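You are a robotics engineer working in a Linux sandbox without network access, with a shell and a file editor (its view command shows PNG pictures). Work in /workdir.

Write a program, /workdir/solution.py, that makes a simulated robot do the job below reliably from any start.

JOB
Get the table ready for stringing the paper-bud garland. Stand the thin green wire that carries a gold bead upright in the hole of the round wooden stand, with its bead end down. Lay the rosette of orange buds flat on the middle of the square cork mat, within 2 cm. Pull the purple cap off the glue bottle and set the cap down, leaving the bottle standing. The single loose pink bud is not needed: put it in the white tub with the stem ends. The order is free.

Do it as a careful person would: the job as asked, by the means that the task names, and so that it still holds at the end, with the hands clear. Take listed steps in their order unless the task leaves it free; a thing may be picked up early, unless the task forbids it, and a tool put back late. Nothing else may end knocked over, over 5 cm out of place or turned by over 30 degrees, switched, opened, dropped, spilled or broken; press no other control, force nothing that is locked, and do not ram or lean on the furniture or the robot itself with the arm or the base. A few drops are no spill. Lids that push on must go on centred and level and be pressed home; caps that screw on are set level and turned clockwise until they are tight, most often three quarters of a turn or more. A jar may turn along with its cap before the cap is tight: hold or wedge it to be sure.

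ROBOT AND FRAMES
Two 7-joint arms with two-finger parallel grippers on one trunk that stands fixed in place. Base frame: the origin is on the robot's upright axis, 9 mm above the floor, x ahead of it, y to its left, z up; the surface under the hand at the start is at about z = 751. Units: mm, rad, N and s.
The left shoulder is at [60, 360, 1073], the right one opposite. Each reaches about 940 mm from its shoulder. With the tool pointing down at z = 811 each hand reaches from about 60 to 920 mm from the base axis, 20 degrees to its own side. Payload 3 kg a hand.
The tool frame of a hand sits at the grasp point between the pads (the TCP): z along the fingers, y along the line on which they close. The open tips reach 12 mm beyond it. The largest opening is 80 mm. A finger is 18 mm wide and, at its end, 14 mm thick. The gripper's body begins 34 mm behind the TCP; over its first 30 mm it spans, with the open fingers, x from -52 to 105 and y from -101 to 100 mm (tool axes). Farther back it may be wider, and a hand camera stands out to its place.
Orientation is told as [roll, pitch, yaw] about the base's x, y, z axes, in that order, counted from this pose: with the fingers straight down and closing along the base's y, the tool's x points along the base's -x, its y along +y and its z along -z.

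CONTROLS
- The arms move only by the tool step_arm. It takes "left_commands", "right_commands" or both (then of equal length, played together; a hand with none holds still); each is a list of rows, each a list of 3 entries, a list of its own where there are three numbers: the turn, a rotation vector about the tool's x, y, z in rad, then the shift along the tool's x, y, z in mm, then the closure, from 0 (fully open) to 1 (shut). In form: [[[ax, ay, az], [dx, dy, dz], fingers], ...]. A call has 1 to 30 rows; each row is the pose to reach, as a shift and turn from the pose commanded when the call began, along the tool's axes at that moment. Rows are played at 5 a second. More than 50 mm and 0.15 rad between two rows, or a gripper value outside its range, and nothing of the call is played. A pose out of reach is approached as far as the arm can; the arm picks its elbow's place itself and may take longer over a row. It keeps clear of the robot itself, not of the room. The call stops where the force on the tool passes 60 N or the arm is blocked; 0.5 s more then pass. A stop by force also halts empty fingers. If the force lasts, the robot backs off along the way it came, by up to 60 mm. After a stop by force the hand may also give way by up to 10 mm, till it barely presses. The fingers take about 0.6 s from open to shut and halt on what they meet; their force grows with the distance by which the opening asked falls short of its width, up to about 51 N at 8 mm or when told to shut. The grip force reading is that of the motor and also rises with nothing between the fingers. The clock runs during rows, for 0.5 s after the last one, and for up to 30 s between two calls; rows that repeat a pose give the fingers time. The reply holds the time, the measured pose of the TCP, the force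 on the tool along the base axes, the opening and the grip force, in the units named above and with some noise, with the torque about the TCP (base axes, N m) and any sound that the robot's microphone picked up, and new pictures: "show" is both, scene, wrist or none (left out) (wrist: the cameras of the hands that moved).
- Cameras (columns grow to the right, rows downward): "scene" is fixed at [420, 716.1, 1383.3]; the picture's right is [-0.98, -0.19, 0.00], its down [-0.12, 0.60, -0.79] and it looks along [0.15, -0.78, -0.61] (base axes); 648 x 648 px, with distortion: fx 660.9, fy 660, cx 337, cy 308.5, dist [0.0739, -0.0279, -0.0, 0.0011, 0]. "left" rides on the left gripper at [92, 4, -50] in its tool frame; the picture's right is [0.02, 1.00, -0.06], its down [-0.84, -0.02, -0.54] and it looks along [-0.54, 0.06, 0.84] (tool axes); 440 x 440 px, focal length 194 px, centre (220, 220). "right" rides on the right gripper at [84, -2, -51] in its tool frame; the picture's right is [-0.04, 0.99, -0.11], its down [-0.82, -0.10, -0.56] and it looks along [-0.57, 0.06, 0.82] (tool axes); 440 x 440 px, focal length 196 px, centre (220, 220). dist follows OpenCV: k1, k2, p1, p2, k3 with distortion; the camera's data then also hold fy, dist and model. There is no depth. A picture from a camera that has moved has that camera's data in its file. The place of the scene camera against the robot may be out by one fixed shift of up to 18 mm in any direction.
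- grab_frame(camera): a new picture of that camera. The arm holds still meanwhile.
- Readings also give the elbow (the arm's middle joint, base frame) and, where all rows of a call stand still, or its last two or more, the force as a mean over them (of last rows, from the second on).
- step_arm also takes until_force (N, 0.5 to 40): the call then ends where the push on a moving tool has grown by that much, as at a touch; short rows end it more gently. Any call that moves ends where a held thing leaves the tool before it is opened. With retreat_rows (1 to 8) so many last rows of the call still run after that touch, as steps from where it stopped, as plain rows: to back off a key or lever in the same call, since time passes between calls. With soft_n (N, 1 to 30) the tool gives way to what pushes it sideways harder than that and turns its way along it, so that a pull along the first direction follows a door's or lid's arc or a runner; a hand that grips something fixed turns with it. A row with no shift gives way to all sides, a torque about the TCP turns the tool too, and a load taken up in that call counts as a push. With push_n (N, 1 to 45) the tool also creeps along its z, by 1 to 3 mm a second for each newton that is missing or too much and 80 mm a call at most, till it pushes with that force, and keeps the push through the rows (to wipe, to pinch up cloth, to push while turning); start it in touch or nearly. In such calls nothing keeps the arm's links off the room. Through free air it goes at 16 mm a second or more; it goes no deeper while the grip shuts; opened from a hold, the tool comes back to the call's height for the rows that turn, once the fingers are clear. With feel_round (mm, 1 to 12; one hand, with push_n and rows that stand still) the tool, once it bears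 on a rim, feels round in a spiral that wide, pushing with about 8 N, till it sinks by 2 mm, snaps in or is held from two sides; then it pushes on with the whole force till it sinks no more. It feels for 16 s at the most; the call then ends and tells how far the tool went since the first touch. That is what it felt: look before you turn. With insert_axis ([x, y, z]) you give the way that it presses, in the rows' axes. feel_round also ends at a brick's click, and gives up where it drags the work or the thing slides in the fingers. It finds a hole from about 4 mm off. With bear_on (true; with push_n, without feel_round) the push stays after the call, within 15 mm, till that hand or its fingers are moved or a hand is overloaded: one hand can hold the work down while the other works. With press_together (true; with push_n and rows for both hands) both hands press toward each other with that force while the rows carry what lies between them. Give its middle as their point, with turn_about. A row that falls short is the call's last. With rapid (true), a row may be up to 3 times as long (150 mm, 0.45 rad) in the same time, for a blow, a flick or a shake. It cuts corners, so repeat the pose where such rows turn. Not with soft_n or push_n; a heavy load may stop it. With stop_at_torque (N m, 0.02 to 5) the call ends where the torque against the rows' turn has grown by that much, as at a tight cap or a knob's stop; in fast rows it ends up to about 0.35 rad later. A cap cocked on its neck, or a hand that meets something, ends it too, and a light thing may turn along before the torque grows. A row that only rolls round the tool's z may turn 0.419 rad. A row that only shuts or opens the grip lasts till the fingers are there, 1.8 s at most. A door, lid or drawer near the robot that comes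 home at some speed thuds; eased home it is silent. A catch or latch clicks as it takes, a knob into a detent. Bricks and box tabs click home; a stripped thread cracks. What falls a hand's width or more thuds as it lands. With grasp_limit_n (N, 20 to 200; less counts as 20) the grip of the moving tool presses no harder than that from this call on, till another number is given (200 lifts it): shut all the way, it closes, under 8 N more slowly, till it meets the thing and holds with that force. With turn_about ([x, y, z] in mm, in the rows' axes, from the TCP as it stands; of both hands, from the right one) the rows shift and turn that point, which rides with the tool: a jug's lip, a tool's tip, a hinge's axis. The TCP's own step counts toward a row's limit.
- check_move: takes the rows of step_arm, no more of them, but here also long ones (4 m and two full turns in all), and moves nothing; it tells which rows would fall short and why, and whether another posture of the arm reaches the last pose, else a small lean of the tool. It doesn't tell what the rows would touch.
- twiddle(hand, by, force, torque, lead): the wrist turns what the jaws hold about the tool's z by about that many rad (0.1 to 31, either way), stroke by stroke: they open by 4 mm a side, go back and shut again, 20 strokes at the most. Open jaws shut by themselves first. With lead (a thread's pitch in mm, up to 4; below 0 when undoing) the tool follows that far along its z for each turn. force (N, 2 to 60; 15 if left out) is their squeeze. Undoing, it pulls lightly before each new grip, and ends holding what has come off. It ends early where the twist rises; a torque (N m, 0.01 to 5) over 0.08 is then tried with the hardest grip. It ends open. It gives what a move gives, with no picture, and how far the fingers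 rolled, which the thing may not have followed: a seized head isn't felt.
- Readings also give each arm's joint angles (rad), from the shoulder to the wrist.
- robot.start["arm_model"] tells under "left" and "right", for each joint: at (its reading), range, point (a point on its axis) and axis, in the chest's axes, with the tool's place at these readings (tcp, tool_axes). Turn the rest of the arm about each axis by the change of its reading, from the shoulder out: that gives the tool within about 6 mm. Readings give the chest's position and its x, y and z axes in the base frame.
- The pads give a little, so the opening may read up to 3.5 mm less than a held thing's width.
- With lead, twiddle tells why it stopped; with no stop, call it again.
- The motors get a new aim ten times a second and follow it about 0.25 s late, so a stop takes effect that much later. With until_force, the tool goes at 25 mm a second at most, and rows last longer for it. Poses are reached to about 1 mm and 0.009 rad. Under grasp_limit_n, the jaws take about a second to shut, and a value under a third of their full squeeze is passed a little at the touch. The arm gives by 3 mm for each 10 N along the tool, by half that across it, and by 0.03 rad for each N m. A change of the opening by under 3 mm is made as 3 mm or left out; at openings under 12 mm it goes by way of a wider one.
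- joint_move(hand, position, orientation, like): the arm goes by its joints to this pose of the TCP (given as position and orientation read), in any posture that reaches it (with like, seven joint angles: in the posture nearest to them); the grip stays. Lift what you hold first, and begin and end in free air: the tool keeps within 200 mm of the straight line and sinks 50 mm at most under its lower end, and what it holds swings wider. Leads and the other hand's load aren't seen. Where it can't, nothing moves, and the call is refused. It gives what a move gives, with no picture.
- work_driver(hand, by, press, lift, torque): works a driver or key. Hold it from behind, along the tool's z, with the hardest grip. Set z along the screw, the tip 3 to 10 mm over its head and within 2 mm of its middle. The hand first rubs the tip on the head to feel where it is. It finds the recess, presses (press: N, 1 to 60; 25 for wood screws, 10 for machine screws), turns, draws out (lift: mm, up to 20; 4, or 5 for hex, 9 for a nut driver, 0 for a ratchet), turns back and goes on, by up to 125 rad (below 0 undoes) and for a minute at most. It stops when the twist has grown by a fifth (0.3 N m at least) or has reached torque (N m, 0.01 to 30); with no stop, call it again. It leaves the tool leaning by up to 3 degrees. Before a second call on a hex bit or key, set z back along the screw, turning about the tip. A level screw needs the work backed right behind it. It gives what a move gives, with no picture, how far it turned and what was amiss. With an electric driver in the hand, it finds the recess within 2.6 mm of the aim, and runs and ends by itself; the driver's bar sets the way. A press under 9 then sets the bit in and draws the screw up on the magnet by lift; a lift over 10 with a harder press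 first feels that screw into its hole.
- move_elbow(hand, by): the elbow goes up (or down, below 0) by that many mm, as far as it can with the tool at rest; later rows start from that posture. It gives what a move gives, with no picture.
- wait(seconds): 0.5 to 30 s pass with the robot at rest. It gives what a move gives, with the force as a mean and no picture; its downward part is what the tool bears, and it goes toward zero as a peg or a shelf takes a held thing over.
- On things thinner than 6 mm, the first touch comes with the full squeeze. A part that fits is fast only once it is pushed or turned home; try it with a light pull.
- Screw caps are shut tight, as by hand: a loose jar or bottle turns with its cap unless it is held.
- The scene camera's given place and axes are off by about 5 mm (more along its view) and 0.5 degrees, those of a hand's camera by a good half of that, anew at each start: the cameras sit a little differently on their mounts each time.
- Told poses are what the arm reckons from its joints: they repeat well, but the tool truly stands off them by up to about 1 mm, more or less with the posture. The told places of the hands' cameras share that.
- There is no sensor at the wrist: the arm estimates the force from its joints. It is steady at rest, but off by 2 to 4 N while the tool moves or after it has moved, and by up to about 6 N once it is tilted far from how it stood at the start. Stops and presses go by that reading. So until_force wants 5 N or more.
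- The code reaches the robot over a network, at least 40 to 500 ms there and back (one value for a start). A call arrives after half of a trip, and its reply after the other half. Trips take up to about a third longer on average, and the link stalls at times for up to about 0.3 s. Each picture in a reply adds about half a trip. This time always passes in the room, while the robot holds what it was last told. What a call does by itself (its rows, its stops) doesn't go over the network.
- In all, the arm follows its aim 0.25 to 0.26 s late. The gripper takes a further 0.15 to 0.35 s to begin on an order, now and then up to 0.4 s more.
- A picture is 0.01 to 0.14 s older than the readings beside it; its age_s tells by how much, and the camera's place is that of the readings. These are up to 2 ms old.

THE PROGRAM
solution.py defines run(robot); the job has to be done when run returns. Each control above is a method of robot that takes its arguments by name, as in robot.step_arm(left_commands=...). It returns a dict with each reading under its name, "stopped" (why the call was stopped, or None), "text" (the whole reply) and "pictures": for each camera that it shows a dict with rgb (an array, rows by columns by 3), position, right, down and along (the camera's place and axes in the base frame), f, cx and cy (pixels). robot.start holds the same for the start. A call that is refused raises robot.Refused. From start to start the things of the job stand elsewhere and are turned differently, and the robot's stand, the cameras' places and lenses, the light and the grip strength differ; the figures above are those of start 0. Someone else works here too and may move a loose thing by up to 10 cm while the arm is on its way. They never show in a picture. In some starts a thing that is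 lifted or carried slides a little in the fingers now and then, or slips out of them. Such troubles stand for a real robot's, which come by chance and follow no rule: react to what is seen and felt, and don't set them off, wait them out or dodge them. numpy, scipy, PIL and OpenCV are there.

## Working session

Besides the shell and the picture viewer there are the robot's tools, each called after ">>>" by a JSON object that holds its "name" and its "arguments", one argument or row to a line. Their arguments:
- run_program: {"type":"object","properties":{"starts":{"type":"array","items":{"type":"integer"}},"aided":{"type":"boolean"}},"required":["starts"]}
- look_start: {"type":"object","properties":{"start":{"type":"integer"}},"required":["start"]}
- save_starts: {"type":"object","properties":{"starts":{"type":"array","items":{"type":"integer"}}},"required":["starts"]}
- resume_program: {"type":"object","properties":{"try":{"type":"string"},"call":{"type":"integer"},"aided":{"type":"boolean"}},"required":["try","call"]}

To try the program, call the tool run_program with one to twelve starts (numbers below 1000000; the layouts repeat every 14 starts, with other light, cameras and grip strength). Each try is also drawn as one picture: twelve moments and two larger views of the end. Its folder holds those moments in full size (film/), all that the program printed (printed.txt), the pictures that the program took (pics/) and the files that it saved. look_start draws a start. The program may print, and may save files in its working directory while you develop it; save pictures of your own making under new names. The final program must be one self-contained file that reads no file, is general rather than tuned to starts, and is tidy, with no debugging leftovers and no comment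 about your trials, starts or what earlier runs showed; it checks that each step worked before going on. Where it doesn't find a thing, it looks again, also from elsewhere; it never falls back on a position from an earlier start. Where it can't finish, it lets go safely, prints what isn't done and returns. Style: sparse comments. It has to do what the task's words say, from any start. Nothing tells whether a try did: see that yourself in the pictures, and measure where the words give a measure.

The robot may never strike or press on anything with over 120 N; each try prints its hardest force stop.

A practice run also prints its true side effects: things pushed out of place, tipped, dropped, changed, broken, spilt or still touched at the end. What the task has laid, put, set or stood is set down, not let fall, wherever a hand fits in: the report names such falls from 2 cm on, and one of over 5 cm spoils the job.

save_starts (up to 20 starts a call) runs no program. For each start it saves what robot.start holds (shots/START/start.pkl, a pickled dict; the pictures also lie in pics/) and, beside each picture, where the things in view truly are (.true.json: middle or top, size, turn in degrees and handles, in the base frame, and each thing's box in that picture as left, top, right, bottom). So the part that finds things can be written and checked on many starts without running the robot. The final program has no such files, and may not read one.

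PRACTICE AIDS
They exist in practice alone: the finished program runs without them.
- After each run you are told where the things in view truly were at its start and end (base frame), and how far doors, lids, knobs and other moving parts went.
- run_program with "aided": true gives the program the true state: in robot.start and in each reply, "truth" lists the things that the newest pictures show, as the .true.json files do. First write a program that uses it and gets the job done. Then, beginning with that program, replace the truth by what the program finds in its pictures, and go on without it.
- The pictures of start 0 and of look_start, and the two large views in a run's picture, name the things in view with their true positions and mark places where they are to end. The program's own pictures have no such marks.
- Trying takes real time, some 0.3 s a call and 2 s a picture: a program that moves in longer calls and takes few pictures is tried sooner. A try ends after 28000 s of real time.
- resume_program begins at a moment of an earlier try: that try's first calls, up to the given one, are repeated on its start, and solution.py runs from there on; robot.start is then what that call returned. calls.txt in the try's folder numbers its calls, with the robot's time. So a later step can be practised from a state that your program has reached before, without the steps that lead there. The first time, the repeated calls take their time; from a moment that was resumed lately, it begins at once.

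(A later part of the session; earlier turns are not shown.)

View /workdir/view/a.png

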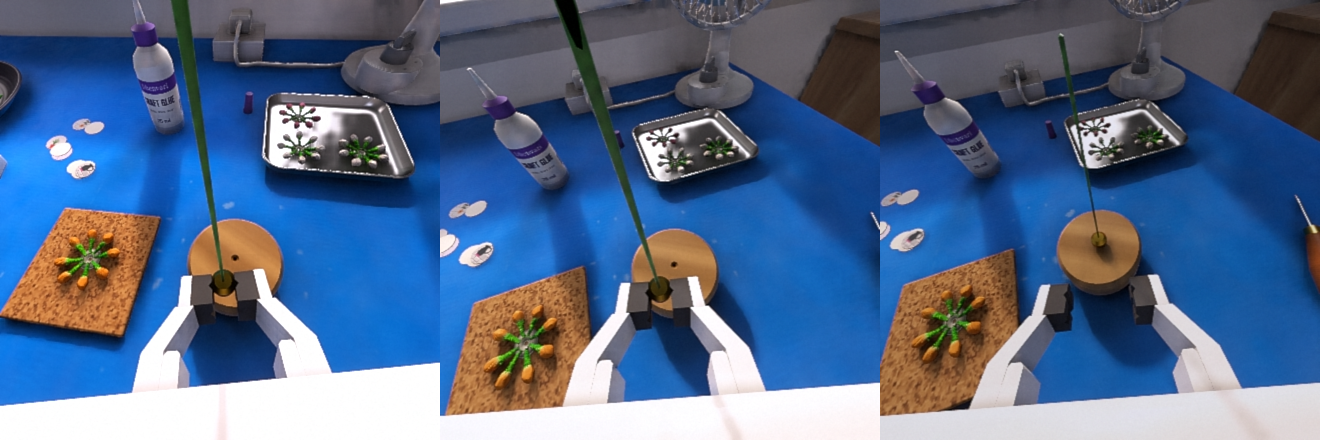

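```bash
cd /workdir && wc -l dev/src/*.py && cat dev/src/a_base.py dev/src/b_view.py
```

```text
  134 dev/src/a_base.py
  119 dev/src/b_view.py
  265 dev/src/c_find.py
  278 dev/src/d_arm.py
  196 dev/src/e_plan.py
  124 dev/src/f_scene.py
  677 dev/src/g_job.py
 1793 total
"""Gets the table ready for stringing the paper-bud garland.

Units are mm, N and degrees (joint angles: rad); places are in the base frame unless said otherwise.
"""
from collections import Counter
from contextlib import suppress
from dataclasses import dataclass, field, replace
from itertools import product

import cv2
import numpy as np
from scipy import ndimage
from scipy.optimize import least_squares
from scipy.spatial import cKDTree
from scipy.spatial.transform import Rotation

UP = np.array([0., 0., 1.])
FINGERS_DOWN = np.diag([-1., 1., -1.])
ROUGH_TABLE_HEIGHT = 755.
MOUNT_SPREAD = np.array([3, 3, 3, .005, .005, .005])

# Nominal shapes; a profile lists (radius, height).
MAT_SIDE, MAT_TOP = 100, 6
STAND_RADIUS, STAND_TOP = 35, 28
TUB_SIZE, TUB_TOP, TUB_FLOOR = (102, 145), 32, 3
ROSETTE_RADIUS, ROSETTE_TOP = 26.5, 8
BUD_RADIUS = 3.5
WIRE_LENGTH, WIRE_WIDTH, WIRE_STUB, WIRE_SLOPE = 140, 1.33, 26, .046
BEAD_RADIUS, BEAD_LENGTH = 6, 9
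BOTTLE_RADIUS, BOTTLE_TOP = 19.5, 128
BODY_PROFILE = ((17, 0), (19.5, 4), (19.5, 72), (17, 81), (11, 88))
COLLAR_PROFILE = ((10.5, 89), (10.5, 99), (6.5, 103))
CAP_PROFILE = ((6, 104), (4.2, 128))
CAP_LENGTH, CAP_RADIUS = 24, 5.5


class Trouble(Exception):
    """A step did not work out."""


class Touch(Trouble):
    """A hand met something."""


class Slip(Trouble):
    """A held thing seems to have left the fingers."""


def norm(v):
    return np.linalg.norm(v, axis=-1)


def unit(v):
    return v / np.maximum(norm(v), 1e-9)[..., None]


def ramp(x, low, high):
    return np.clip((x - low) / (high - low), 0, 1)


def turn(axis, degrees):
    return Rotation.from_euler(axis, degrees, degrees=True).as_matrix()


def heading(degrees):
    a = np.radians(degrees)
    return np.stack([np.cos(a), np.sin(a)], -1)


def bearing(v):
    return np.degrees(np.arctan2(v[..., 1], v[..., 0]))


def at(xy, z):
    xy = np.asarray(xy, float)[..., :2]
    return np.concatenate([xy, np.broadcast_to(z, xy.shape[:-1])[..., None]], -1)


def circles(radii, count=32):
    return np.multiply.outer(np.atleast_1d(radii), heading(np.arange(count) * 360 / count))


def square(half, count):
    return np.stack(np.meshgrid(*[np.linspace(-half, half, count)] * 2), -1).reshape(-1, 2)


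def lathe(profile):
    return np.vstack([at(circles(radius)[0], height) for radius, height in profile])


def slab(size, height, corner=0.):
    corners = np.array([[1, 1], [1, -1], [-1, 1], [-1, -1]]) * (np.array(size) / 2 - corner)
    return at((corners[:, None] + circles(corner, 16)).reshape(-1, 2), height)


def disc(radius):
    size = 2 * int(round(radius)) + 1
    return cv2.getStructuringElement(cv2.MORPH_ELLIPSE, (size, size))


def blobs(mask, least=1):
    """The (column, row) pixels of each connected patch."""
    count, labels, stats, _ = cv2.connectedComponentsWithStats(mask.astype(np.uint8))
    for k in range(1, count):
        x, y, w, h, area = stats[k]
        if area >= least:
            yield np.argwhere(labels[y:y + h, x:x + w] == k)[:, ::-1] + [x, y]


def sample(image, pixels):
    """Interpolated values at (column, row) places, zero outside the image."""
    pixels = np.asarray(pixels, np.float32)
    flat = pixels.reshape(-1, 2)
    padded = np.pad(flat, ((0, -len(flat) % 256), (0, 0))).reshape(-1, 256, 2)
    values = cv2.remap(image.astype(np.float32, copy=False), padded, None, cv2.INTER_LINEAR)
    return values.reshape(-1, *image.shape[2:])[:len(flat)].reshape(*pixels.shape[:-1], *image.shape[2:])


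class Grid:
    """Square cells over all the ground that the arms can get to."""

    def __init__(self, step):
        self.step, self.corner = step, np.array([60., -800.])
        self.xy = self.corner + step * np.stack(np.meshgrid(np.arange(1160 // step), np.arange(1700 // step)), -1)

    def cells(self, xy):
        return (xy[..., :2] - self.corner) / self.step

    def read(self, image, xy, *layer):
        cells = np.rint(self.cells(xy)).astype(int).clip(0, np.array(self.xy.shape[1::-1]) - 1)
        return image[(*layer, cells[..., 1], cells[..., 0])]


GRID = Grid(4)


# ---------------------------------------------------------------- pictures

class View:
    """One picture with its camera, and how much each of its pixels has of the colours that matter."""

    def __init__(self, picture, side, mount):
        self.side = side
        self.rgb = picture['rgb'].astype(np.float32)
        self.told = np.array([picture[k] for k in ('position', 'right', 'down', 'along')], float)
        self.remount(mount)
        self.focal = np.array([picture['f'], picture.get('fy', picture['f'])], float)
        self.centre = np.array([picture['cx'], picture['cy']], float) - 0.5
        self.dist = np.array(picture.get('dist', np.zeros(5)), float)
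        self.light = self.rgb.mean(2)
        r, g, b = cv2.split(self.rgb / (self.rgb.max(2, keepdims=True) + 10))
        self.blue = ramp(b - r, .3, .55) * ramp(g - r, .03, .15) * ramp(b - g, -.02, .08)
        self.solid = 1 - self.blue
        self.warm = ramp(r - b, .08, .25) * ramp(g - b, -.04, .04) * ramp(r - g, -.06, .02)
        self.purple = ramp(np.minimum(r, b) - g, .03, .14) * ramp(b - r, 0, .1) * ramp(b - g, .2, .35)
        self.violet = ramp(r - g, -.05, .04) * ramp(b - r, 0, .1) * ramp(b - g, .2, .35)
        self.pink = ramp(r - g, .06, .2) * ramp(b - g, -.08, .02) * ramp(b - r, .35, .15)
        self.green = ramp(g - r, .04, .16) * ramp(g - b, -.16, .02)
        self.gold = ramp(r - b, -.3, 0)
        self.pale = ramp(np.minimum(np.minimum(r, g), b), .45, .6)

    def remount(self, mount):
        """Corrects the camera's told pose by a shift and a turn in its own axes."""
        self.origin = self.told[0] + mount[:3] @ self.told[1:]
        self.axes = Rotation.from_rotvec(mount[3:]).as_matrix() @ self.told[1:]

    def distort(self, n):
        if not self.dist.any():
            return n
        k1, k2, p1, p2, k3 = self.dist
        x, y = n[..., 0], n[..., 1]
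        r = np.minimum(x * x + y * y, 1.)
        tangent = np.stack([2 * p1 * x * y + p2 * (r + 2 * x * x), p1 * (r + 2 * y * y) + 2 * p2 * x * y], -1)
        return n * (1 + r * (k1 + r * (k2 + r * k3)))[..., None] + tangent

    def project(self, points):
        c = (points - self.origin) @ self.axes.T
        pixels = self.distort(np.clip(c[..., :2] / np.maximum(c[..., 2:], 1.), -3, 3)) * self.focal + self.centre
        return np.where(c[..., 2:] > 1, pixels, -99.)

    def ray(self, pixels):
        n = goal = (np.asarray(pixels, float) - self.centre) / self.focal
        for _ in range(4 * self.dist.any()):
            n = n + goal - self.distort(n)
        return unit(at(n, 1.) @ self.axes)

    def on_plane(self, pixels, z):
        ray = self.ray(pixels)
        return (self.origin + ray * ((z - self.origin[2]) / np.minimum(ray[..., 2], -1e-3))[..., None])[..., :2]

    def read(self, image, points):
        return sample(image, self.project(points))

    def framed(self, pixels):
        return ((pixels > 0) & (pixels < np.array(self.light.shape[::-1]) - 1)).all(-1)

    def pixel_size(self, point):
        return max((point - self.origin) @ self.axes[2], 1.) / self.focal[0]

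    def spots(self, image, z, least, most):
        """The middle pixel and all pixels of each patch of that colour whose area, at that height, is in bounds."""
        for pixels in blobs(image > .4, 2):
            weights = image[pixels[:, 1], pixels[:, 0]]
            middle = np.average(pixels, 0, weights)
            point = at(self.on_plane(middle, z), z)
            area = weights.sum() * self.pixel_size(point) ** 2 * (self.ray(middle) @ self.axes[2])
            if 200 < norm(point[:2]) < 1100 and least < area < most:
                yield middle, pixels

    def islands(self, z, least, most):
        """Middles of the things on the blue cloth whose half width is within the bounds."""
        cover = cv2.medianBlur((self.read(self.blue, at(GRID.xy, z)) < .5).astype(np.uint8), 3)
        width = cv2.distanceTransform(cover, cv2.DIST_L2, 5) * GRID.step
        peaks = (width >= cv2.dilate(width, disc(4)) - 2) & (width > least) & (width < most)
        return [GRID.corner + GRID.step * cells.mean(0) for cells in blobs(peaks)]

    def edges(self, points, image, reach, count=56):
        """Looks for the edge of a colour round the outline of a convex body: normals, distances, how clean."""
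        hull = cv2.convexHull(self.project(points).astype(np.float32))[:, 0].astype(float)
        sides = np.roll(hull, -1, 0) - hull
        run = np.r_[0, np.cumsum(norm(sides))]
        marks = (np.arange(count) + .5) * run[-1] / count
        k = np.clip(np.searchsorted(run, marks) - 1, 0, len(hull) - 1)
        outline = hull[k] + unit(sides[k]) * (marks - run[k])[:, None]
        normals = unit(sides[k])[:, ::-1] * [1, -1]
        pixels = outline[:, None] + normals[:, None] * np.linspace(-reach, reach, 15)[:, None]
        values = sample(image, pixels)
        clean = (values[:, :2].mean(1) - values[:, -2:].mean(1) > .6) & self.framed(pixels).all(1)
        return normals, (outline * normals).sum(1) + (values.mean(1) - .5) * 2 * reach * 15 / 14, clean

    def fit(self, parts, xy, z, yaw=None, reaches=(14, 8, 4, 3)):
        """Fits convex parts, each with its colour, to the picture: place, yaw and the share of outline matched."""
        def placed(points, guess):
            return points @ turn('z', guess[2]).T + at(guess[:2], z)

        def misfit(guess):
            return np.concatenate([(self.project(placed(points, guess)) @ normals.T).max(0) + guess[3] - distances
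                                   for (points, _), (normals, distances, _) in zip(parts, found)])

        guess = np.array([*xy, yaw or 0., 0.])
        size = self.pixel_size(at(xy, z))
        for reach in reaches:
            found = [self.edges(placed(points, guess), image, max(2.5, min(reach, np.ptp(points[:, 0]) / 3) / size))
                     for points, image in parts]
            clean = np.concatenate([part[2] for part in found])
            if clean.mean() < .2:
                return guess[:2], guess[2], 0.
            stiffness = np.array([.02, .02, 9. if yaw is None else .02, 1.5])
            start = guess * [1, 1, 1, 0]
            guess = least_squares(lambda g: np.r_[misfit(g)[clean], (g - start) * stiffness], guess,
                                  loss='soft_l1', f_scale=.7, max_nfev=6).x
        matched = clean & (abs(misfit(guess)) < 1 + .8 / size)
        return guess[:2], guess[2], matched.mean() * ramp(abs(guess[3]), 2.5 + 2 / size, 1.2 + 1.5 / size)
```

```bash
cd /workdir && cat dev/src/c_find.py
```

```text
# ---------------------------------------------------------------- finding the things

@dataclass
class Thing:
    kind: str
    xy: np.ndarray
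    yaw: float = 0.
    base: float = 0.
    score: float = 1.
    lying: bool = False
    view: View = field(default=None, repr=False)

    def covers(self, xy, size):
        return (abs((xy - self.xy) @ turn('z', self.yaw)[:2, :2]) < np.divide(size, 2)).all(-1)


def bed(view, xy, known):
    """The height and the colour of what a small thing would lie on at that place."""
    if 'tub' in known and known['tub'].covers(xy, np.subtract(TUB_SIZE, 8)):
        return TUB_FLOOR, np.maximum(view.pale, view.blue)
    if 'mat' in known and known['mat'].covers(xy, MAT_SIDE + 6):
        return MAT_TOP, np.maximum(view.warm, view.blue)
    return 0, view.blue


def corner_yaw(view, xy, z, folds, radius):
    cover = view.read(view.solid, at(xy + circles(radius + np.array([-4, 0, 4]), 72), z)).mean(0)
    return -np.degrees(np.angle(np.fft.fft(cover)[folds])) / folds


def last_known(kind, known):
    return [(known[kind].xy, known[kind].yaw)] if kind in known else []


def find_mat(view, table, known):
    shape, z = np.vstack([slab((MAT_SIDE, MAT_SIDE), height) for height in (0, MAT_TOP)]), table + MAT_TOP
    guesses = [(xy, corner_yaw(view, xy, z, 4, 58) + 45) for xy in view.islands(z, 40, 62)]
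    for xy, yaw in guesses + last_known('mat', known):
        if view.read(view.warm, at(xy + circles((33, 40)), z)).mean() > .45:
            xy, yaw, score = view.fit([(shape, view.solid)], xy, table, yaw)
            yield Thing('mat', xy, yaw, 0, score)


def find_tub(view, table, known):
    shape, z = np.vstack([slab(TUB_SIZE, TUB_TOP, 12), slab(np.subtract(TUB_SIZE, 22), 0, 12)]), table + TUB_TOP
    guesses = [(xy, corner_yaw(view, xy, z, 2, 66) + 90) for xy in view.islands(z - 8, 42, 74)]
    for xy, yaw in guesses + last_known('tub', known):
        if view.read(view.pale, at(xy + circles((15, 25, 35)), z)).mean() > .5:
            xy, yaw, score = view.fit([(shape, view.solid)], xy, table, yaw, (18, 14, 8, 4, 3))
            yield Thing('tub', xy, yaw, 0, score)


def find_stand(view, table, known):
    shape = lathe(((STAND_RADIUS, 0), (STAND_RADIUS, STAND_TOP)))
    for xy in view.islands(table + STAND_TOP / 2, 28, 48) + [xy for xy, _ in last_known('stand', known)]:
        xy, _, score = view.fit([(shape, view.solid)], xy, table)
        top = at(xy + circles((10, 16, 22, 28)), table + STAND_TOP)
        light = view.read(view.light, top)
        plain = np.mean(abs(light - np.median(light)) < .25 * np.median(light))
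        yield Thing('stand', xy, 0, 0, score * ramp(plain, .4, .8) * (.7 + .3 * view.read(view.warm, top).mean()))


def find_bottle(view, table, known):
    for top, height in ((COLLAR_PROFILE + CAP_PROFILE, 103), (COLLAR_PROFILE, 96)):
        parts = [(lathe(BODY_PROFILE), view.solid), (lathe(top), view.violet)]
        for middle, _ in view.spots(view.violet, table + height, 100, 1200):
            xy, _, score = view.fit(parts, view.on_plane(middle, table + height), table, reaches=(8, 5, 3))
            yield Thing('bottle', xy, 0, 0, score)


def likeness(outline, pixels):
    """How well two convex shapes in a picture cover each other, whatever their place and size."""
    hulls = []
    for points in (outline, (pixels[:, None] + circles(.4, 4)).reshape(-1, 2)):
        hull = cv2.convexHull(points.astype(np.float32))
        area, x, y = (cv2.moments(hull)[k] + 1e-6 for k in ('m00', 'm10', 'm01'))
        hulls.append(((hull - [x / area, y / area]) * 100 / np.sqrt(area)).astype(np.float32))
    return cv2.intersectConvexConvex(*hulls)[0] / 100 ** 2


def find_cap(view, table, known):
    """A cap that is off its bottle; if it lies, the yaw points toward its open end."""
    shape = lathe(CAP_PROFILE) - (BOTTLE_TOP - CAP_LENGTH / 2) * UP
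    for middle, pixels in view.spots(view.violet, table + CAP_RADIUS, 50, 420):
        colour = ramp(sample(view.purple, pixels).mean(), .05, .25)
        base, ground = bed(view, view.on_plane(middle, table + CAP_RADIUS), known)
        if 'bottle' in known:
            axis = at(known['bottle'].xy, table) + np.outer(np.arange(0, BOTTLE_TOP, 8), UP) - view.origin
            if norm(np.cross(axis, view.ray(middle))).min() < BOTTLE_RADIUS + 2:
                continue
        for lying, height, yaws in ((False, CAP_LENGTH / 2, [0]), (True, CAP_RADIUS, range(0, 360, 5))):
            z = table + base + height
            xy = view.on_plane(middle, z)
            fit, yaw = max((likeness(view.project(shape @ turn('y', 90 * lying) @ turn('z', -yaw) + at(xy, z)), pixels),
                            yaw) for yaw in yaws)
            fit += .04 * (lying == ('cap' in known and known['cap'].lying))
            around = view.read(ground, at(xy + circles((18, 22)), z)).mean()
            yield Thing('cap', xy, yaw, base, colour * ramp(around, .1, .6) * ramp(fit, .5, 1), lying)


def rosette_on_cloth(view, xy, z):
    """Goes by the ring of orange heads round the dark stems: place, yaw, score."""
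    for span in (7, 1.6):
        places = xy + square(span, 9)
        red, _, blue = view.read(view.rgb, at(places[:, None, None] + circles((11, 14, 17, 21, 23, 25), 64), z)).T
        rings = (red - blue)[:, 3:].mean(1) - (red + blue)[:, :3].mean(1)
        waves = np.fft.fft(rings, axis=0)[8] / 64
        best = abs(waves).argmax()
        xy = places[best]
    yaw = -np.degrees(np.angle(waves[best])) / 8
    orange = view.read(view.warm, at(xy + np.multiply.outer((21.5, 23.5), heading(yaw + np.arange(8) * 45)), z))
    even = abs(waves[best]) / (rings[:, best].std() + 5)
    return xy, yaw, ramp(orange.mean(), .15, .5) * ramp(even, .2, .5)


def rosette_on_cork(view, xy, z):
    """Goes by the green star, as the heads hardly show on cork: place, yaw, score."""
    greenness = (view.rgb[..., 1] - view.rgb[..., 0]) / (view.rgb[..., :2].sum(2) + 10)
    radii = np.sqrt(np.linspace(2, 21 ** 2, 16))
    for _ in range(4):
        patch = xy + circles(radii, 64)
        star = view.read(greenness, at(patch, z)) - np.median(view.read(greenness, at(xy + circles((28, 31)), z)))
        xy = np.average(patch.reshape(-1, 2), 0, star.clip(1e-6).ravel())
    yaw = -np.degrees(np.angle(np.fft.fft(star[radii > 9].mean(0))[8])) / 8
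    cork = view.read(view.warm, at(xy + circles((24, 27)), z)).mean()
    return xy, yaw, ramp(star[radii < 15].mean(), .03, .09) * ramp(cork, .6, .9)


def find_rosette(view, table, known):
    """The yaw points along one of its eight buds."""
    green = cv2.GaussianBlur(view.read(view.green, at(GRID.xy, table + 6)), (0, 0), 9 / GRID.step)
    for cells in blobs((green >= cv2.dilate(green, disc(5))) & (green > .05)):
        middle = GRID.corner + GRID.step * cells.mean(0)
        base, ground = bed(view, middle, known)
        z = table + base + ROSETTE_TOP / 2
        if view.read(ground, at(middle + circles((34, 38)), z)).mean() < .3:
            continue
        for reader in (rosette_on_cloth, rosette_on_cork)[:1 + (base == MAT_TOP)]:
            xy, yaw, score = reader(view, middle, z)
            around = view.read(ground, at(xy + circles((32, 36)), z)).mean()
            yield Thing('rosette', xy, yaw, base, score * ramp(around, .3, .7))


def apart_from_rosette(xy, known):
    return 'rosette' not in known or norm(xy - known['rosette'].xy) > ROSETTE_RADIUS + 6


def find_bud(view, table, known):
    """The place is that of the head, the yaw points along the stem."""
    yaws = np.arange(0, 360, 4.)
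    for middle, _ in view.spots(view.pink, table + BUD_RADIUS, 8, 160):
        base, ground = bed(view, view.on_plane(middle, table + BUD_RADIUS), known)
        z = table + base + BUD_RADIUS
        xy = view.on_plane(middle, z)
        colours = view.read(view.rgb, at(xy + circles((1, 9, 11, 13, 15, 17, 19, 21), len(yaws)), z))
        red, green, blue = colours.transpose(2, 0, 1) / (colours.max(-1) + 10)
        magenta, stem = (red + blue) / 2 - green, (green - np.maximum(red, blue))[1:].mean(0)
        head = magenta[0].mean() - np.percentile(magenta[1], 85)
        stem -= np.maximum(np.roll(stem, 8), np.roll(stem, -8))
        yaw = bearing(np.maximum(stem - .6 * stem.max(), 0) @ heading(yaws))
        around = view.read(ground, at(xy + circles((11, 15, 20)), z)).mean()
        score = ramp(head, .04, .14) * ramp(stem.max(), .04, .12) * ramp(around, .5, .8)
        score *= ramp(view.read(view.warm, at(xy + circles((.5, 2)), z)).mean(), .7, .3)
        yield Thing('bud', xy, yaw, base, score * apart_from_rosette(xy, known))


def find_wire(view, table, known):
    """The place is that of the bead, the yaw points from the far end toward it."""
    z, yaws = table + BEAD_RADIUS, np.arange(0, 360, .5)
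    run = np.arange(WIRE_STUB + 4, WIRE_LENGTH - WIRE_STUB - 6, 2.)
    heights = z - run[:, None] * WIRE_SLOPE
    for middle, _ in view.spots(view.gold, z, 20, 200):
        xy = view.on_plane(middle, z)
        line, side = xy - circles(run, len(yaws)), heading(yaws + 90) * (1.5 + 1.7 * view.pixel_size(at(xy, z)))
        left, centre, right = (view.read(view.rgb[..., 2], at(line + k * side, heights)) for k in (-1, 0, 1))
        dips = np.clip((np.minimum(left, right) - centre) / (centre + 40), -.1, .15).mean(0)
        dips = ndimage.gaussian_filter1d(dips - np.median(dips), 1, mode='wrap')
        best = dips.argmax()
        around = view.read(view.blue, at(xy + circles((11, 15)), z)).mean()
        along = view.read(view.blue, at(line[:16, best] + [[side[best]], [-side[best]]], z)).mean()
        shine = view.read(view.warm, at(xy + circles((1, 3)), z)).mean()
        score = ramp(dips[best], .008, .035) * ramp(around, .5, .85) * ramp(along, .4, .8) * ramp(shine, 0, .2)
        yield Thing('wire', xy, yaws[best], 0, score * apart_from_rosette(xy, known))


def find_hole(view, table, stand):
    """The place of the dark spot with wood all round it in the middle of the stand, or None."""
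    places = stand.xy + square(8, 65)
    red = view.read(view.rgb[..., 0], at(places[:, None, None] + circles((.5, 1.2, 4.5), 12), table + STAND_TOP))
    dark = 1 - red[:, :2].mean((1, 2)) / (np.percentile(red[:, 2], 20, axis=1) + 1)
    if dark.max() < .2:
        return None
    return np.average(places, 0, (dark - .7 * dark.max()).clip(0) * (norm(places - places[dark.argmax()]) < 3))


def find_held_wire(view, bead, way):
    """The tip of the wire in the fingers and the way toward it, or None; bead and way say what is expected.

    The long end runs up the picture, and its width tells how close to the camera it passes.
    """
    red, green, blue = cv2.split(view.rgb)
    root = bead - BEAD_LENGTH / 2 * way
    column, row = view.project(root)

    def pixels(start, slope, rise):
        return np.stack(np.broadcast_arrays(start + slope * rise, row - rise), -1)

    starts, slopes = column + np.arange(-10, 10, .5), np.arange(-.7, .7, .007)
    cover = sample(view.green, pixels(starts[:, None, None], slopes[:, None], np.arange(20, row - 4, 4))).mean(-1)
    i, k = np.unravel_index(cover.argmax(), cover.shape)
    start, slope, rises = starts[i], slopes[k], np.arange(20, row - 2)
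    top = rises[np.cumsum(sample(view.green, pixels(start, slope, rises)) - .6).argmax()]
    if top < .4 * row:
        return None
    contrast = cv2.Sobel(green - (red + blue) / 2, cv2.CV_32F, 1, 0)
    for _ in range(2):
        starts, slopes = start + np.arange(-3, 3, .1), slope + np.arange(-.16, .16, .0005)
        ridge = sample(green - np.maximum(red, blue), pixels(starts[:, None], slope, np.arange(15, 45))).mean(1)
        start, sides = starts[ndimage.gaussian_filter1d(ridge, 10, mode='nearest').argmax()], []
        for side in (-1, 1):
            edge = sample(-side * contrast, pixels(start + 1.4 * side, slopes[:, None], np.arange(top / 3, top - 2)))
            sides.append((start + 1.4 * side, slopes[edge.mean(1).argmax()]))
        slope = (sides[0][1] + sides[1][1]) / 2

    left, right, middle = (view.ray(pixels(*line, .75 * top)) for line in (*sides, (start, slope)))
    width = norm(unit(np.cross(left, way)) - unit(np.cross(right, way)))
    upper = view.origin + middle * WIRE_WIDTH / max(width, .01) / norm(np.cross(middle, way))
    rays = view.ray(pixels(start, slope, np.arange(-16, 16, .25)))
    roots = view.origin + rays * (((root - view.origin) @ way) / (rays @ way))[:, None]
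    across = np.linalg.svd(way[None])[2][1:]
    face, rim = view.read(np.log(red + 20), roots[:, None, None] + circles((3.1, 5)) @ across).mean(2).T
    root = roots[np.argmax(face - rim)]
    way = unit(root - upper)
    return root + (WIRE_STUB + BEAD_LENGTH / 2) * way, way


def shows_wire_standing(view, table, stand):
    slopes = at(square(.16, 65), 1.)
    lines = at(stand.xy, table + STAND_TOP) + slopes[:, None, None] * np.linspace(76, 108, 32).reshape(4, -1, 1)
    return view.read(view.green, lines).mean(2).min(1).max() > .6


@dataclass
class Kind:
    finder: callable
    outline: np.ndarray
    height: int
    margin: int = 2
    symmetry: int = 0
    middle: float = None


KINDS = {
    'mat': Kind(find_mat, slab((MAT_SIDE, MAT_SIDE), 0)[:, :2], MAT_TOP + 1, symmetry=90, middle=MAT_TOP / 2),
    'tub': Kind(find_tub, slab(TUB_SIZE, 0, 12)[:, :2], TUB_TOP + 2, symmetry=180),
    'stand': Kind(find_stand, circles(STAND_RADIUS)[0], STAND_TOP + 2, middle=STAND_TOP / 2),
    'bottle': Kind(find_bottle, circles(BOTTLE_RADIUS)[0], BOTTLE_TOP + 8, margin=8),
    'rosette': Kind(find_rosette, circles(ROSETTE_RADIUS)[0], 15, symmetry=45, middle=ROSETTE_TOP / 2),
    'bud': Kind(find_bud, np.array([[-3., 0], [26, 0]]), 9, margin=5, symmetry=360, middle=BUD_RADIUS),
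    'wire': Kind(find_wire, np.array([[WIRE_STUB, 0.], [WIRE_STUB - WIRE_LENGTH, 0]]), 13, 6, 360, BEAD_RADIUS),
    'cap': Kind(find_cap, circles(10)[0], CAP_LENGTH + 2),
    'standing wire': Kind(None, circles(8)[0], WIRE_LENGTH + 20, margin=8),
}
```

```bash
cd /workdir && cat dev/src/d_arm.py
```

```text
# ---------------------------------------------------------------- the arms

@dataclass
class Pose:
    """One pose of a tool, or an array of them."""
    position: np.ndarray
    axes: np.ndarray

    def __getitem__(self, index):
        return Pose(self.position[index], self.axes[index])

    def moved(self, shift):
        return Pose(self.position + shift, self.axes)

    def raised(self, by):
        return self.moved(by * UP)

    def backed(self, by):
        return self.moved(-by * self.axes[..., 2])

    def turned(self, rotation, about):
        return Pose(about + rotation @ (self.position - about), rotation @ self.axes)

    def place(self, points):
        return self.position[..., None, :] + points @ np.swapaxes(self.axes, -1, -2)

    def local(self, points):
        return (points - self.position) @ self.axes

    def rotation_to(self, other):
        """Rotation vectors in this pose's own axes."""
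        return Rotation.from_matrix(np.swapaxes(self.axes, -1, -2) @ other.axes).as_rotvec()


def tool(position, yaw=0., lean=0., spin=0.):
    """The fingers point down, leaning toward the yaw; without spin the camera is on the lower side."""
    return Pose(np.array(position, float), turn('z', yaw) @ turn('y', -lean) @ FINGERS_DOWN @ turn('z', spin))


def stack(poses):
    poses = [stack(pose) if isinstance(pose, (list, tuple)) else pose for pose in poses]
    return Pose(np.array([pose.position for pose in poses]), np.array([pose.axes for pose in poses]))


def box(*spans):
    ticks = [np.linspace(low, high, int(np.ceil((high - low) / 23)) + 1) for low, high in spans]
    return np.stack(np.meshgrid(*ticks), -1).reshape(-1, 3)


def finger_points(opening):
    finger = box((-9, 9), (opening / 2, opening / 2 + 14), (-34, 12))
    return np.vstack([finger, finger * [1, -1, 1]])


HAND_POINTS = np.vstack([box((-23, 23), (-101, 101), (-100, -36)), box((-32, 32), (-40, 40), (-105, -85)),
                         box((-52, -52), (-16, 16), (-74, -44)), box((62, 62), (-62, 62), (-145, -125)),
                         box((78, 98), (-18, 18), (-90, -47)), box((112, 112), (-18, 18), (-90, -58)),
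                         box((45, 70), (-12, 12), (-115, -85))])
BALL = np.vstack([-UP, UP, *[at(circles(np.cos(a), 8)[0], np.sin(a)) for a in (-.8, 0, .8)]])
# Balls that make up the forearm: toward the elbow, to the inner side, radius.
FOREARM = np.array([[0, 78, 60], [0, 40, 60], [0, 0, 56], [70, 92, 40], [120, 85, 40], [180, 50, 54], [230, 0, 62]])
HOME_JOINTS, STRETCHED = np.array([0, .3, 0, 2, 0, 1, 0]), .55
SEEDS = np.array([[0, .5, 0, 2, roll, .8, spin] for roll in (-1.5, 0, 1.5) for spin in (-2.6, -.8, 1)])


class Chain:
    """The kinematics of one arm, for many postures at a time."""

    def __init__(self, model, chest):
        self.rest = np.array(model['at'])
        self.low, self.high = np.array(model['range']).T
        self.points = chest.place(np.array(model['point']))
        self.hinges = unit(np.array(model['axis']) @ chest.axes.T)
        axes = Rotation.from_matrix(chest.axes @ np.array(model['tool_axes']).T).as_matrix()
        self.tool = Pose(chest.place(np.array([model['tcp']]))[0], axes)
        self.shoulder = self.points[0]

    def forward(self, joints):
        """The tool's poses, and a point and the direction of each joint's axis."""
        rotation, shift = np.tile(np.eye(3), (len(joints), 1, 1)), np.zeros((len(joints), 3))
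        points, hinges = [], []
        for point, hinge, angle in zip(self.points, self.hinges, (joints - self.rest).T[..., None, None]):
            points.append(rotation @ point + shift)
            hinges.append(rotation @ hinge)
            cross = np.cross(np.eye(3), hinge)
            rotation = rotation @ (np.eye(3) + np.sin(angle) * cross + (1 - np.cos(angle)) * cross @ cross)
            shift = points[-1] - rotation @ point
        pose = Pose(rotation @ self.tool.position + shift, rotation @ self.tool.axes)
        return pose, np.stack(points, 1), np.stack(hinges, 1)

    def inverse(self, goal, joints, steps=50):
        """Damped least squares, elbow up and off the joint limits: the postures and whether they get there."""
        for left in range(steps, -1, -1):
            pose, points, hinges = self.forward(joints)
            twist = Rotation.from_matrix(goal.axes @ np.swapaxes(pose.axes, 1, 2)).as_rotvec()
            error = np.c_[(goal.position - pose.position) / 300, twist]
            if not left:
                return joints, norm(error) < .004
            lever = np.concatenate([np.cross(hinges, pose.position[:, None] - points) / 300, hinges], 2)
            jacobian = np.swapaxes(lever, 1, 2)
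            solver = lever @ np.linalg.inv(jacobian @ lever + (.02 if left > 15 else .002) * np.eye(6))
            pull = .6 * (np.maximum(self.low + .35 - joints, 0) - np.maximum(joints - self.high + .35, 0))
            pull[:, 2] -= .15 * joints[:, 2]
            pull *= left > 10
            step = (solver @ (error[..., None] - jacobian @ pull[..., None]))[..., 0] + pull
            step /= np.maximum(1, abs(step).max(1, keepdims=True) / .35)
            joints = np.clip(joints + step, self.low + .03, self.high - .03)

    def solve(self, goal, seed):
        joints, reached = self.inverse(stack([goal]), seed[None])
        if not reached[0]:
            raise Trouble('a pose is out of reach')
        return joints[0]

    def room(self, joints):
        return np.minimum(joints - self.low, self.high - joints)

    def strain(self, joints):
        """What speaks against a posture: joints near their limits, a stretched or swung-out elbow."""
        cramped = (ramp(self.room(joints), .45, .03) ** 2).sum(-1)
        return 30 * cramped + 8 * joints[..., 2] ** 2 + 10 * ramp(joints[..., 3], 1., .4)

    def link_points(self, joints):
        """Points on the wrist and on the forearm, with room for the arm's own choice of its elbow."""
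        pose, points, hinges = self.forward(joints)
        along = hinges[:, 4] * np.sign(self.hinges[4] @ (self.points[3] - self.points[5]))
        inward = hinges[:, 5] * -np.sign(self.shoulder[1])
        forearm = points[:, 5, None] + FOREARM[:, :1] * along[:, None] + FOREARM[:, 1:2] * inward[:, None]
        knuckle = (forearm[:, :1] - pose.position[:, None]) @ pose.axes
        swung = np.concatenate([pose.place(knuckle @ turn('z', angle)) for angle in (-30, 30)], 1)
        balls = (pose.place(np.outer((-135, -180, -225, -250), UP))[:, :, None] + 52 * BALL,
                 forearm[:, :, None] + FOREARM[:, 2, None, None] * BALL, swung[:, :, None] + FOREARM[0, 2] * BALL)
        return np.concatenate(balls, 1).reshape(len(joints), -1, 3)


class Link:
    """The robot, with its latest readings."""

    def __init__(self, robot):
        self.robot, self.readings = robot, robot.start

    def call(self, control, **arguments):
        try:
            self.readings = control(**arguments)
        except self.robot.Refused as refusal:
            raise Trouble(f'a move was refused: {refusal}') from None
        return self.readings['stopped']

    def play(self, rows, **options):
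        return self.call(self.robot.step_arm, **{arm.side + '_commands': r for arm, r in rows.items()}, **options)


class Arm:
    def __init__(self, link, side):
        self.link, self.side = link, side
        self.outward = 1 if side == 'left' else -1
        chest = Pose(np.array(link.readings['chest position']), np.array(link.readings['chest axes']).T)
        self.chain = Chain(link.readings['arm_model'][side], chest)
        self.opening = 80.
        self.load = self.parked_neighbour = None
        self.missed = []

    def reading(self, name):
        return np.array(self.link.readings[f'{self.side}_{name}'], float)

    @property
    def pose(self):
        axes = Rotation.from_euler('xyz', self.reading('orientation')).as_matrix() @ FINGERS_DOWN
        return Pose(self.reading('position'), axes)

    @property
    def joints(self):
        return self.reading('joint angles')

    @property
    def gap(self):
        return float(self.reading('finger_gap'))

    def outline(self):
        return np.vstack([self.pose.place(HAND_POINTS), self.chain.link_points(self.joints[None])[0]])

    def reaches(self, pose):
        joints, reached = self.chain.inverse(stack([pose]), self.joints[None])
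        return reached[0] and joints[0, 3] > STRETCHED

    def row(self, rotation=(0., 0., 0.), shift=(0., 0., 0.), opening=None):
        return [[*map(float, rotation)], [*map(float, shift)], 1 - (opening or self.opening) / 80]

    def line(self, goal, pace, count=1):
        rotation, shift = self.pose.rotation_to(goal), self.pose.local(goal.position)
        count = int(np.ceil(max(count, norm(shift) / pace, norm(rotation) / .13)))
        return [self.row(rotation * k / count, shift * k / count) for k in range(1, count + 1)]

    def play(self, rows, **options):
        stopped = self.link.play({self: rows}, **options)
        if stopped:
            kind = Touch if 'as much as was asked' in stopped else Slip if 'left the tool' in stopped else Trouble
            raise kind(f'the {self.side} hand {stopped.split(";")[0]}')

    def move(self, goal, pace=40, **options):
        """Goes straight to the pose."""
        while len(rows := self.line(goal, pace)) > 29:
            before = self.pose.position
            self.play(rows[:29], **options)
            if norm(self.pose.position - before) < pace:
                self.miss(goal)
        self.play(rows + rows[-1:], **options)
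        if norm(self.pose.position - goal.position) > 2.5:
            self.play(self.line(goal, pace)[:30], **options)
        if norm(self.pose.position - goal.position) > 6 or norm(self.pose.rotation_to(goal)) > .06:
            self.miss(goal)

    def miss(self, goal):
        self.missed.append(goal)
        raise Trouble(f'the {self.side} hand fell short of a pose')

    def rise(self, height):
        """Goes up to that height, or as near it as the arm reaches."""
        poses = (self.pose.raised(by) for by in np.arange(height - self.pose.position[2], 10, -20))
        if pose := next(filter(self.reaches, poses), None):
            self.move(pose)

    def settle(self, goal):
        """Goes to the pose as exactly as the arm can; it makes no move at all for a very small step."""
        self.move(goal.raised(2), 10)
        for height in (0, 2, 0):
            if norm((self.pose.position - goal.position)[:2]) > .4:
                self.move(goal.raised(height), 10)

    def follow(self, path, pace):
        """Plays a dense path of poses, thinned out to rows."""
        steps = np.maximum(norm(np.diff(path.position, axis=0)) / pace, norm(path[:-1].rotation_to(path[1:])) / .115)
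        run = np.r_[0, np.cumsum(steps)]
        count = int(np.ceil(run[-1])) + 1
        marks = np.searchsorted(run, np.linspace(0, run[-1], count + 1)[1:] - 1e-6)
        for part in np.array_split(marks, int(np.ceil(count / 20))):
            self.play([self.row(self.pose.rotation_to(path[k]), self.pose.local(path[k].position)) for k in part])
            if norm(self.pose.position - path[part[-1]].position) > 25:
                self.miss(path[-1])

    def swing(self, goal, joints):
        """Goes to the pose by the arm's own way, which gets it out of an awkward posture."""
        angles = Rotation.from_matrix(goal.axes @ FINGERS_DOWN).as_euler('xyz')
        if stopped := self.link.call(self.link.robot.joint_move, hand=self.side, position=goal.position.tolist(),
                                     orientation=angles.tolist(), like=joints.tolist()):
            raise Trouble(f'the {self.side} hand {stopped}')

    def nudge(self, shift, pace=10):
        """Shifts the tool and leaves its turn as it is."""
        count = max(1, int(np.ceil(norm(shift) / pace)))
        rows = [self.row(shift=shift @ self.pose.axes * k / count) for k in range(1, count + 1)]
        self.play(rows + rows[-1:])

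    def feel(self, shift, force=5, pace=1):
        """Shifts the tool slowly; tells whether it met something."""
        count = min(30, int(np.ceil(norm(shift) / pace)))
        rows = [self.row(shift=shift @ self.pose.axes * k / count) for k in range(1, count + 1)]
        try:
            self.play(rows, until_force=force)
        except Touch:
            return True
        return False

    def open(self, opening=80., gently=False):
        self.opening, self.load = opening, None
        self.play([self.row(opening=min(self.gap + 6, opening))] * 3 * gently + [self.row()] * 2)

    def shut(self, force, opening=0.):
        self.opening = opening
        self.play([self.row()] * 4, grasp_limit_n=force)
        return self.gap

    def pinch(self, opening):
        """Closes to a set opening on a soft thing, whose giving way may be taken for a slip."""
        self.opening = opening
        self.link.play({self: [self.row()] * 4})
```

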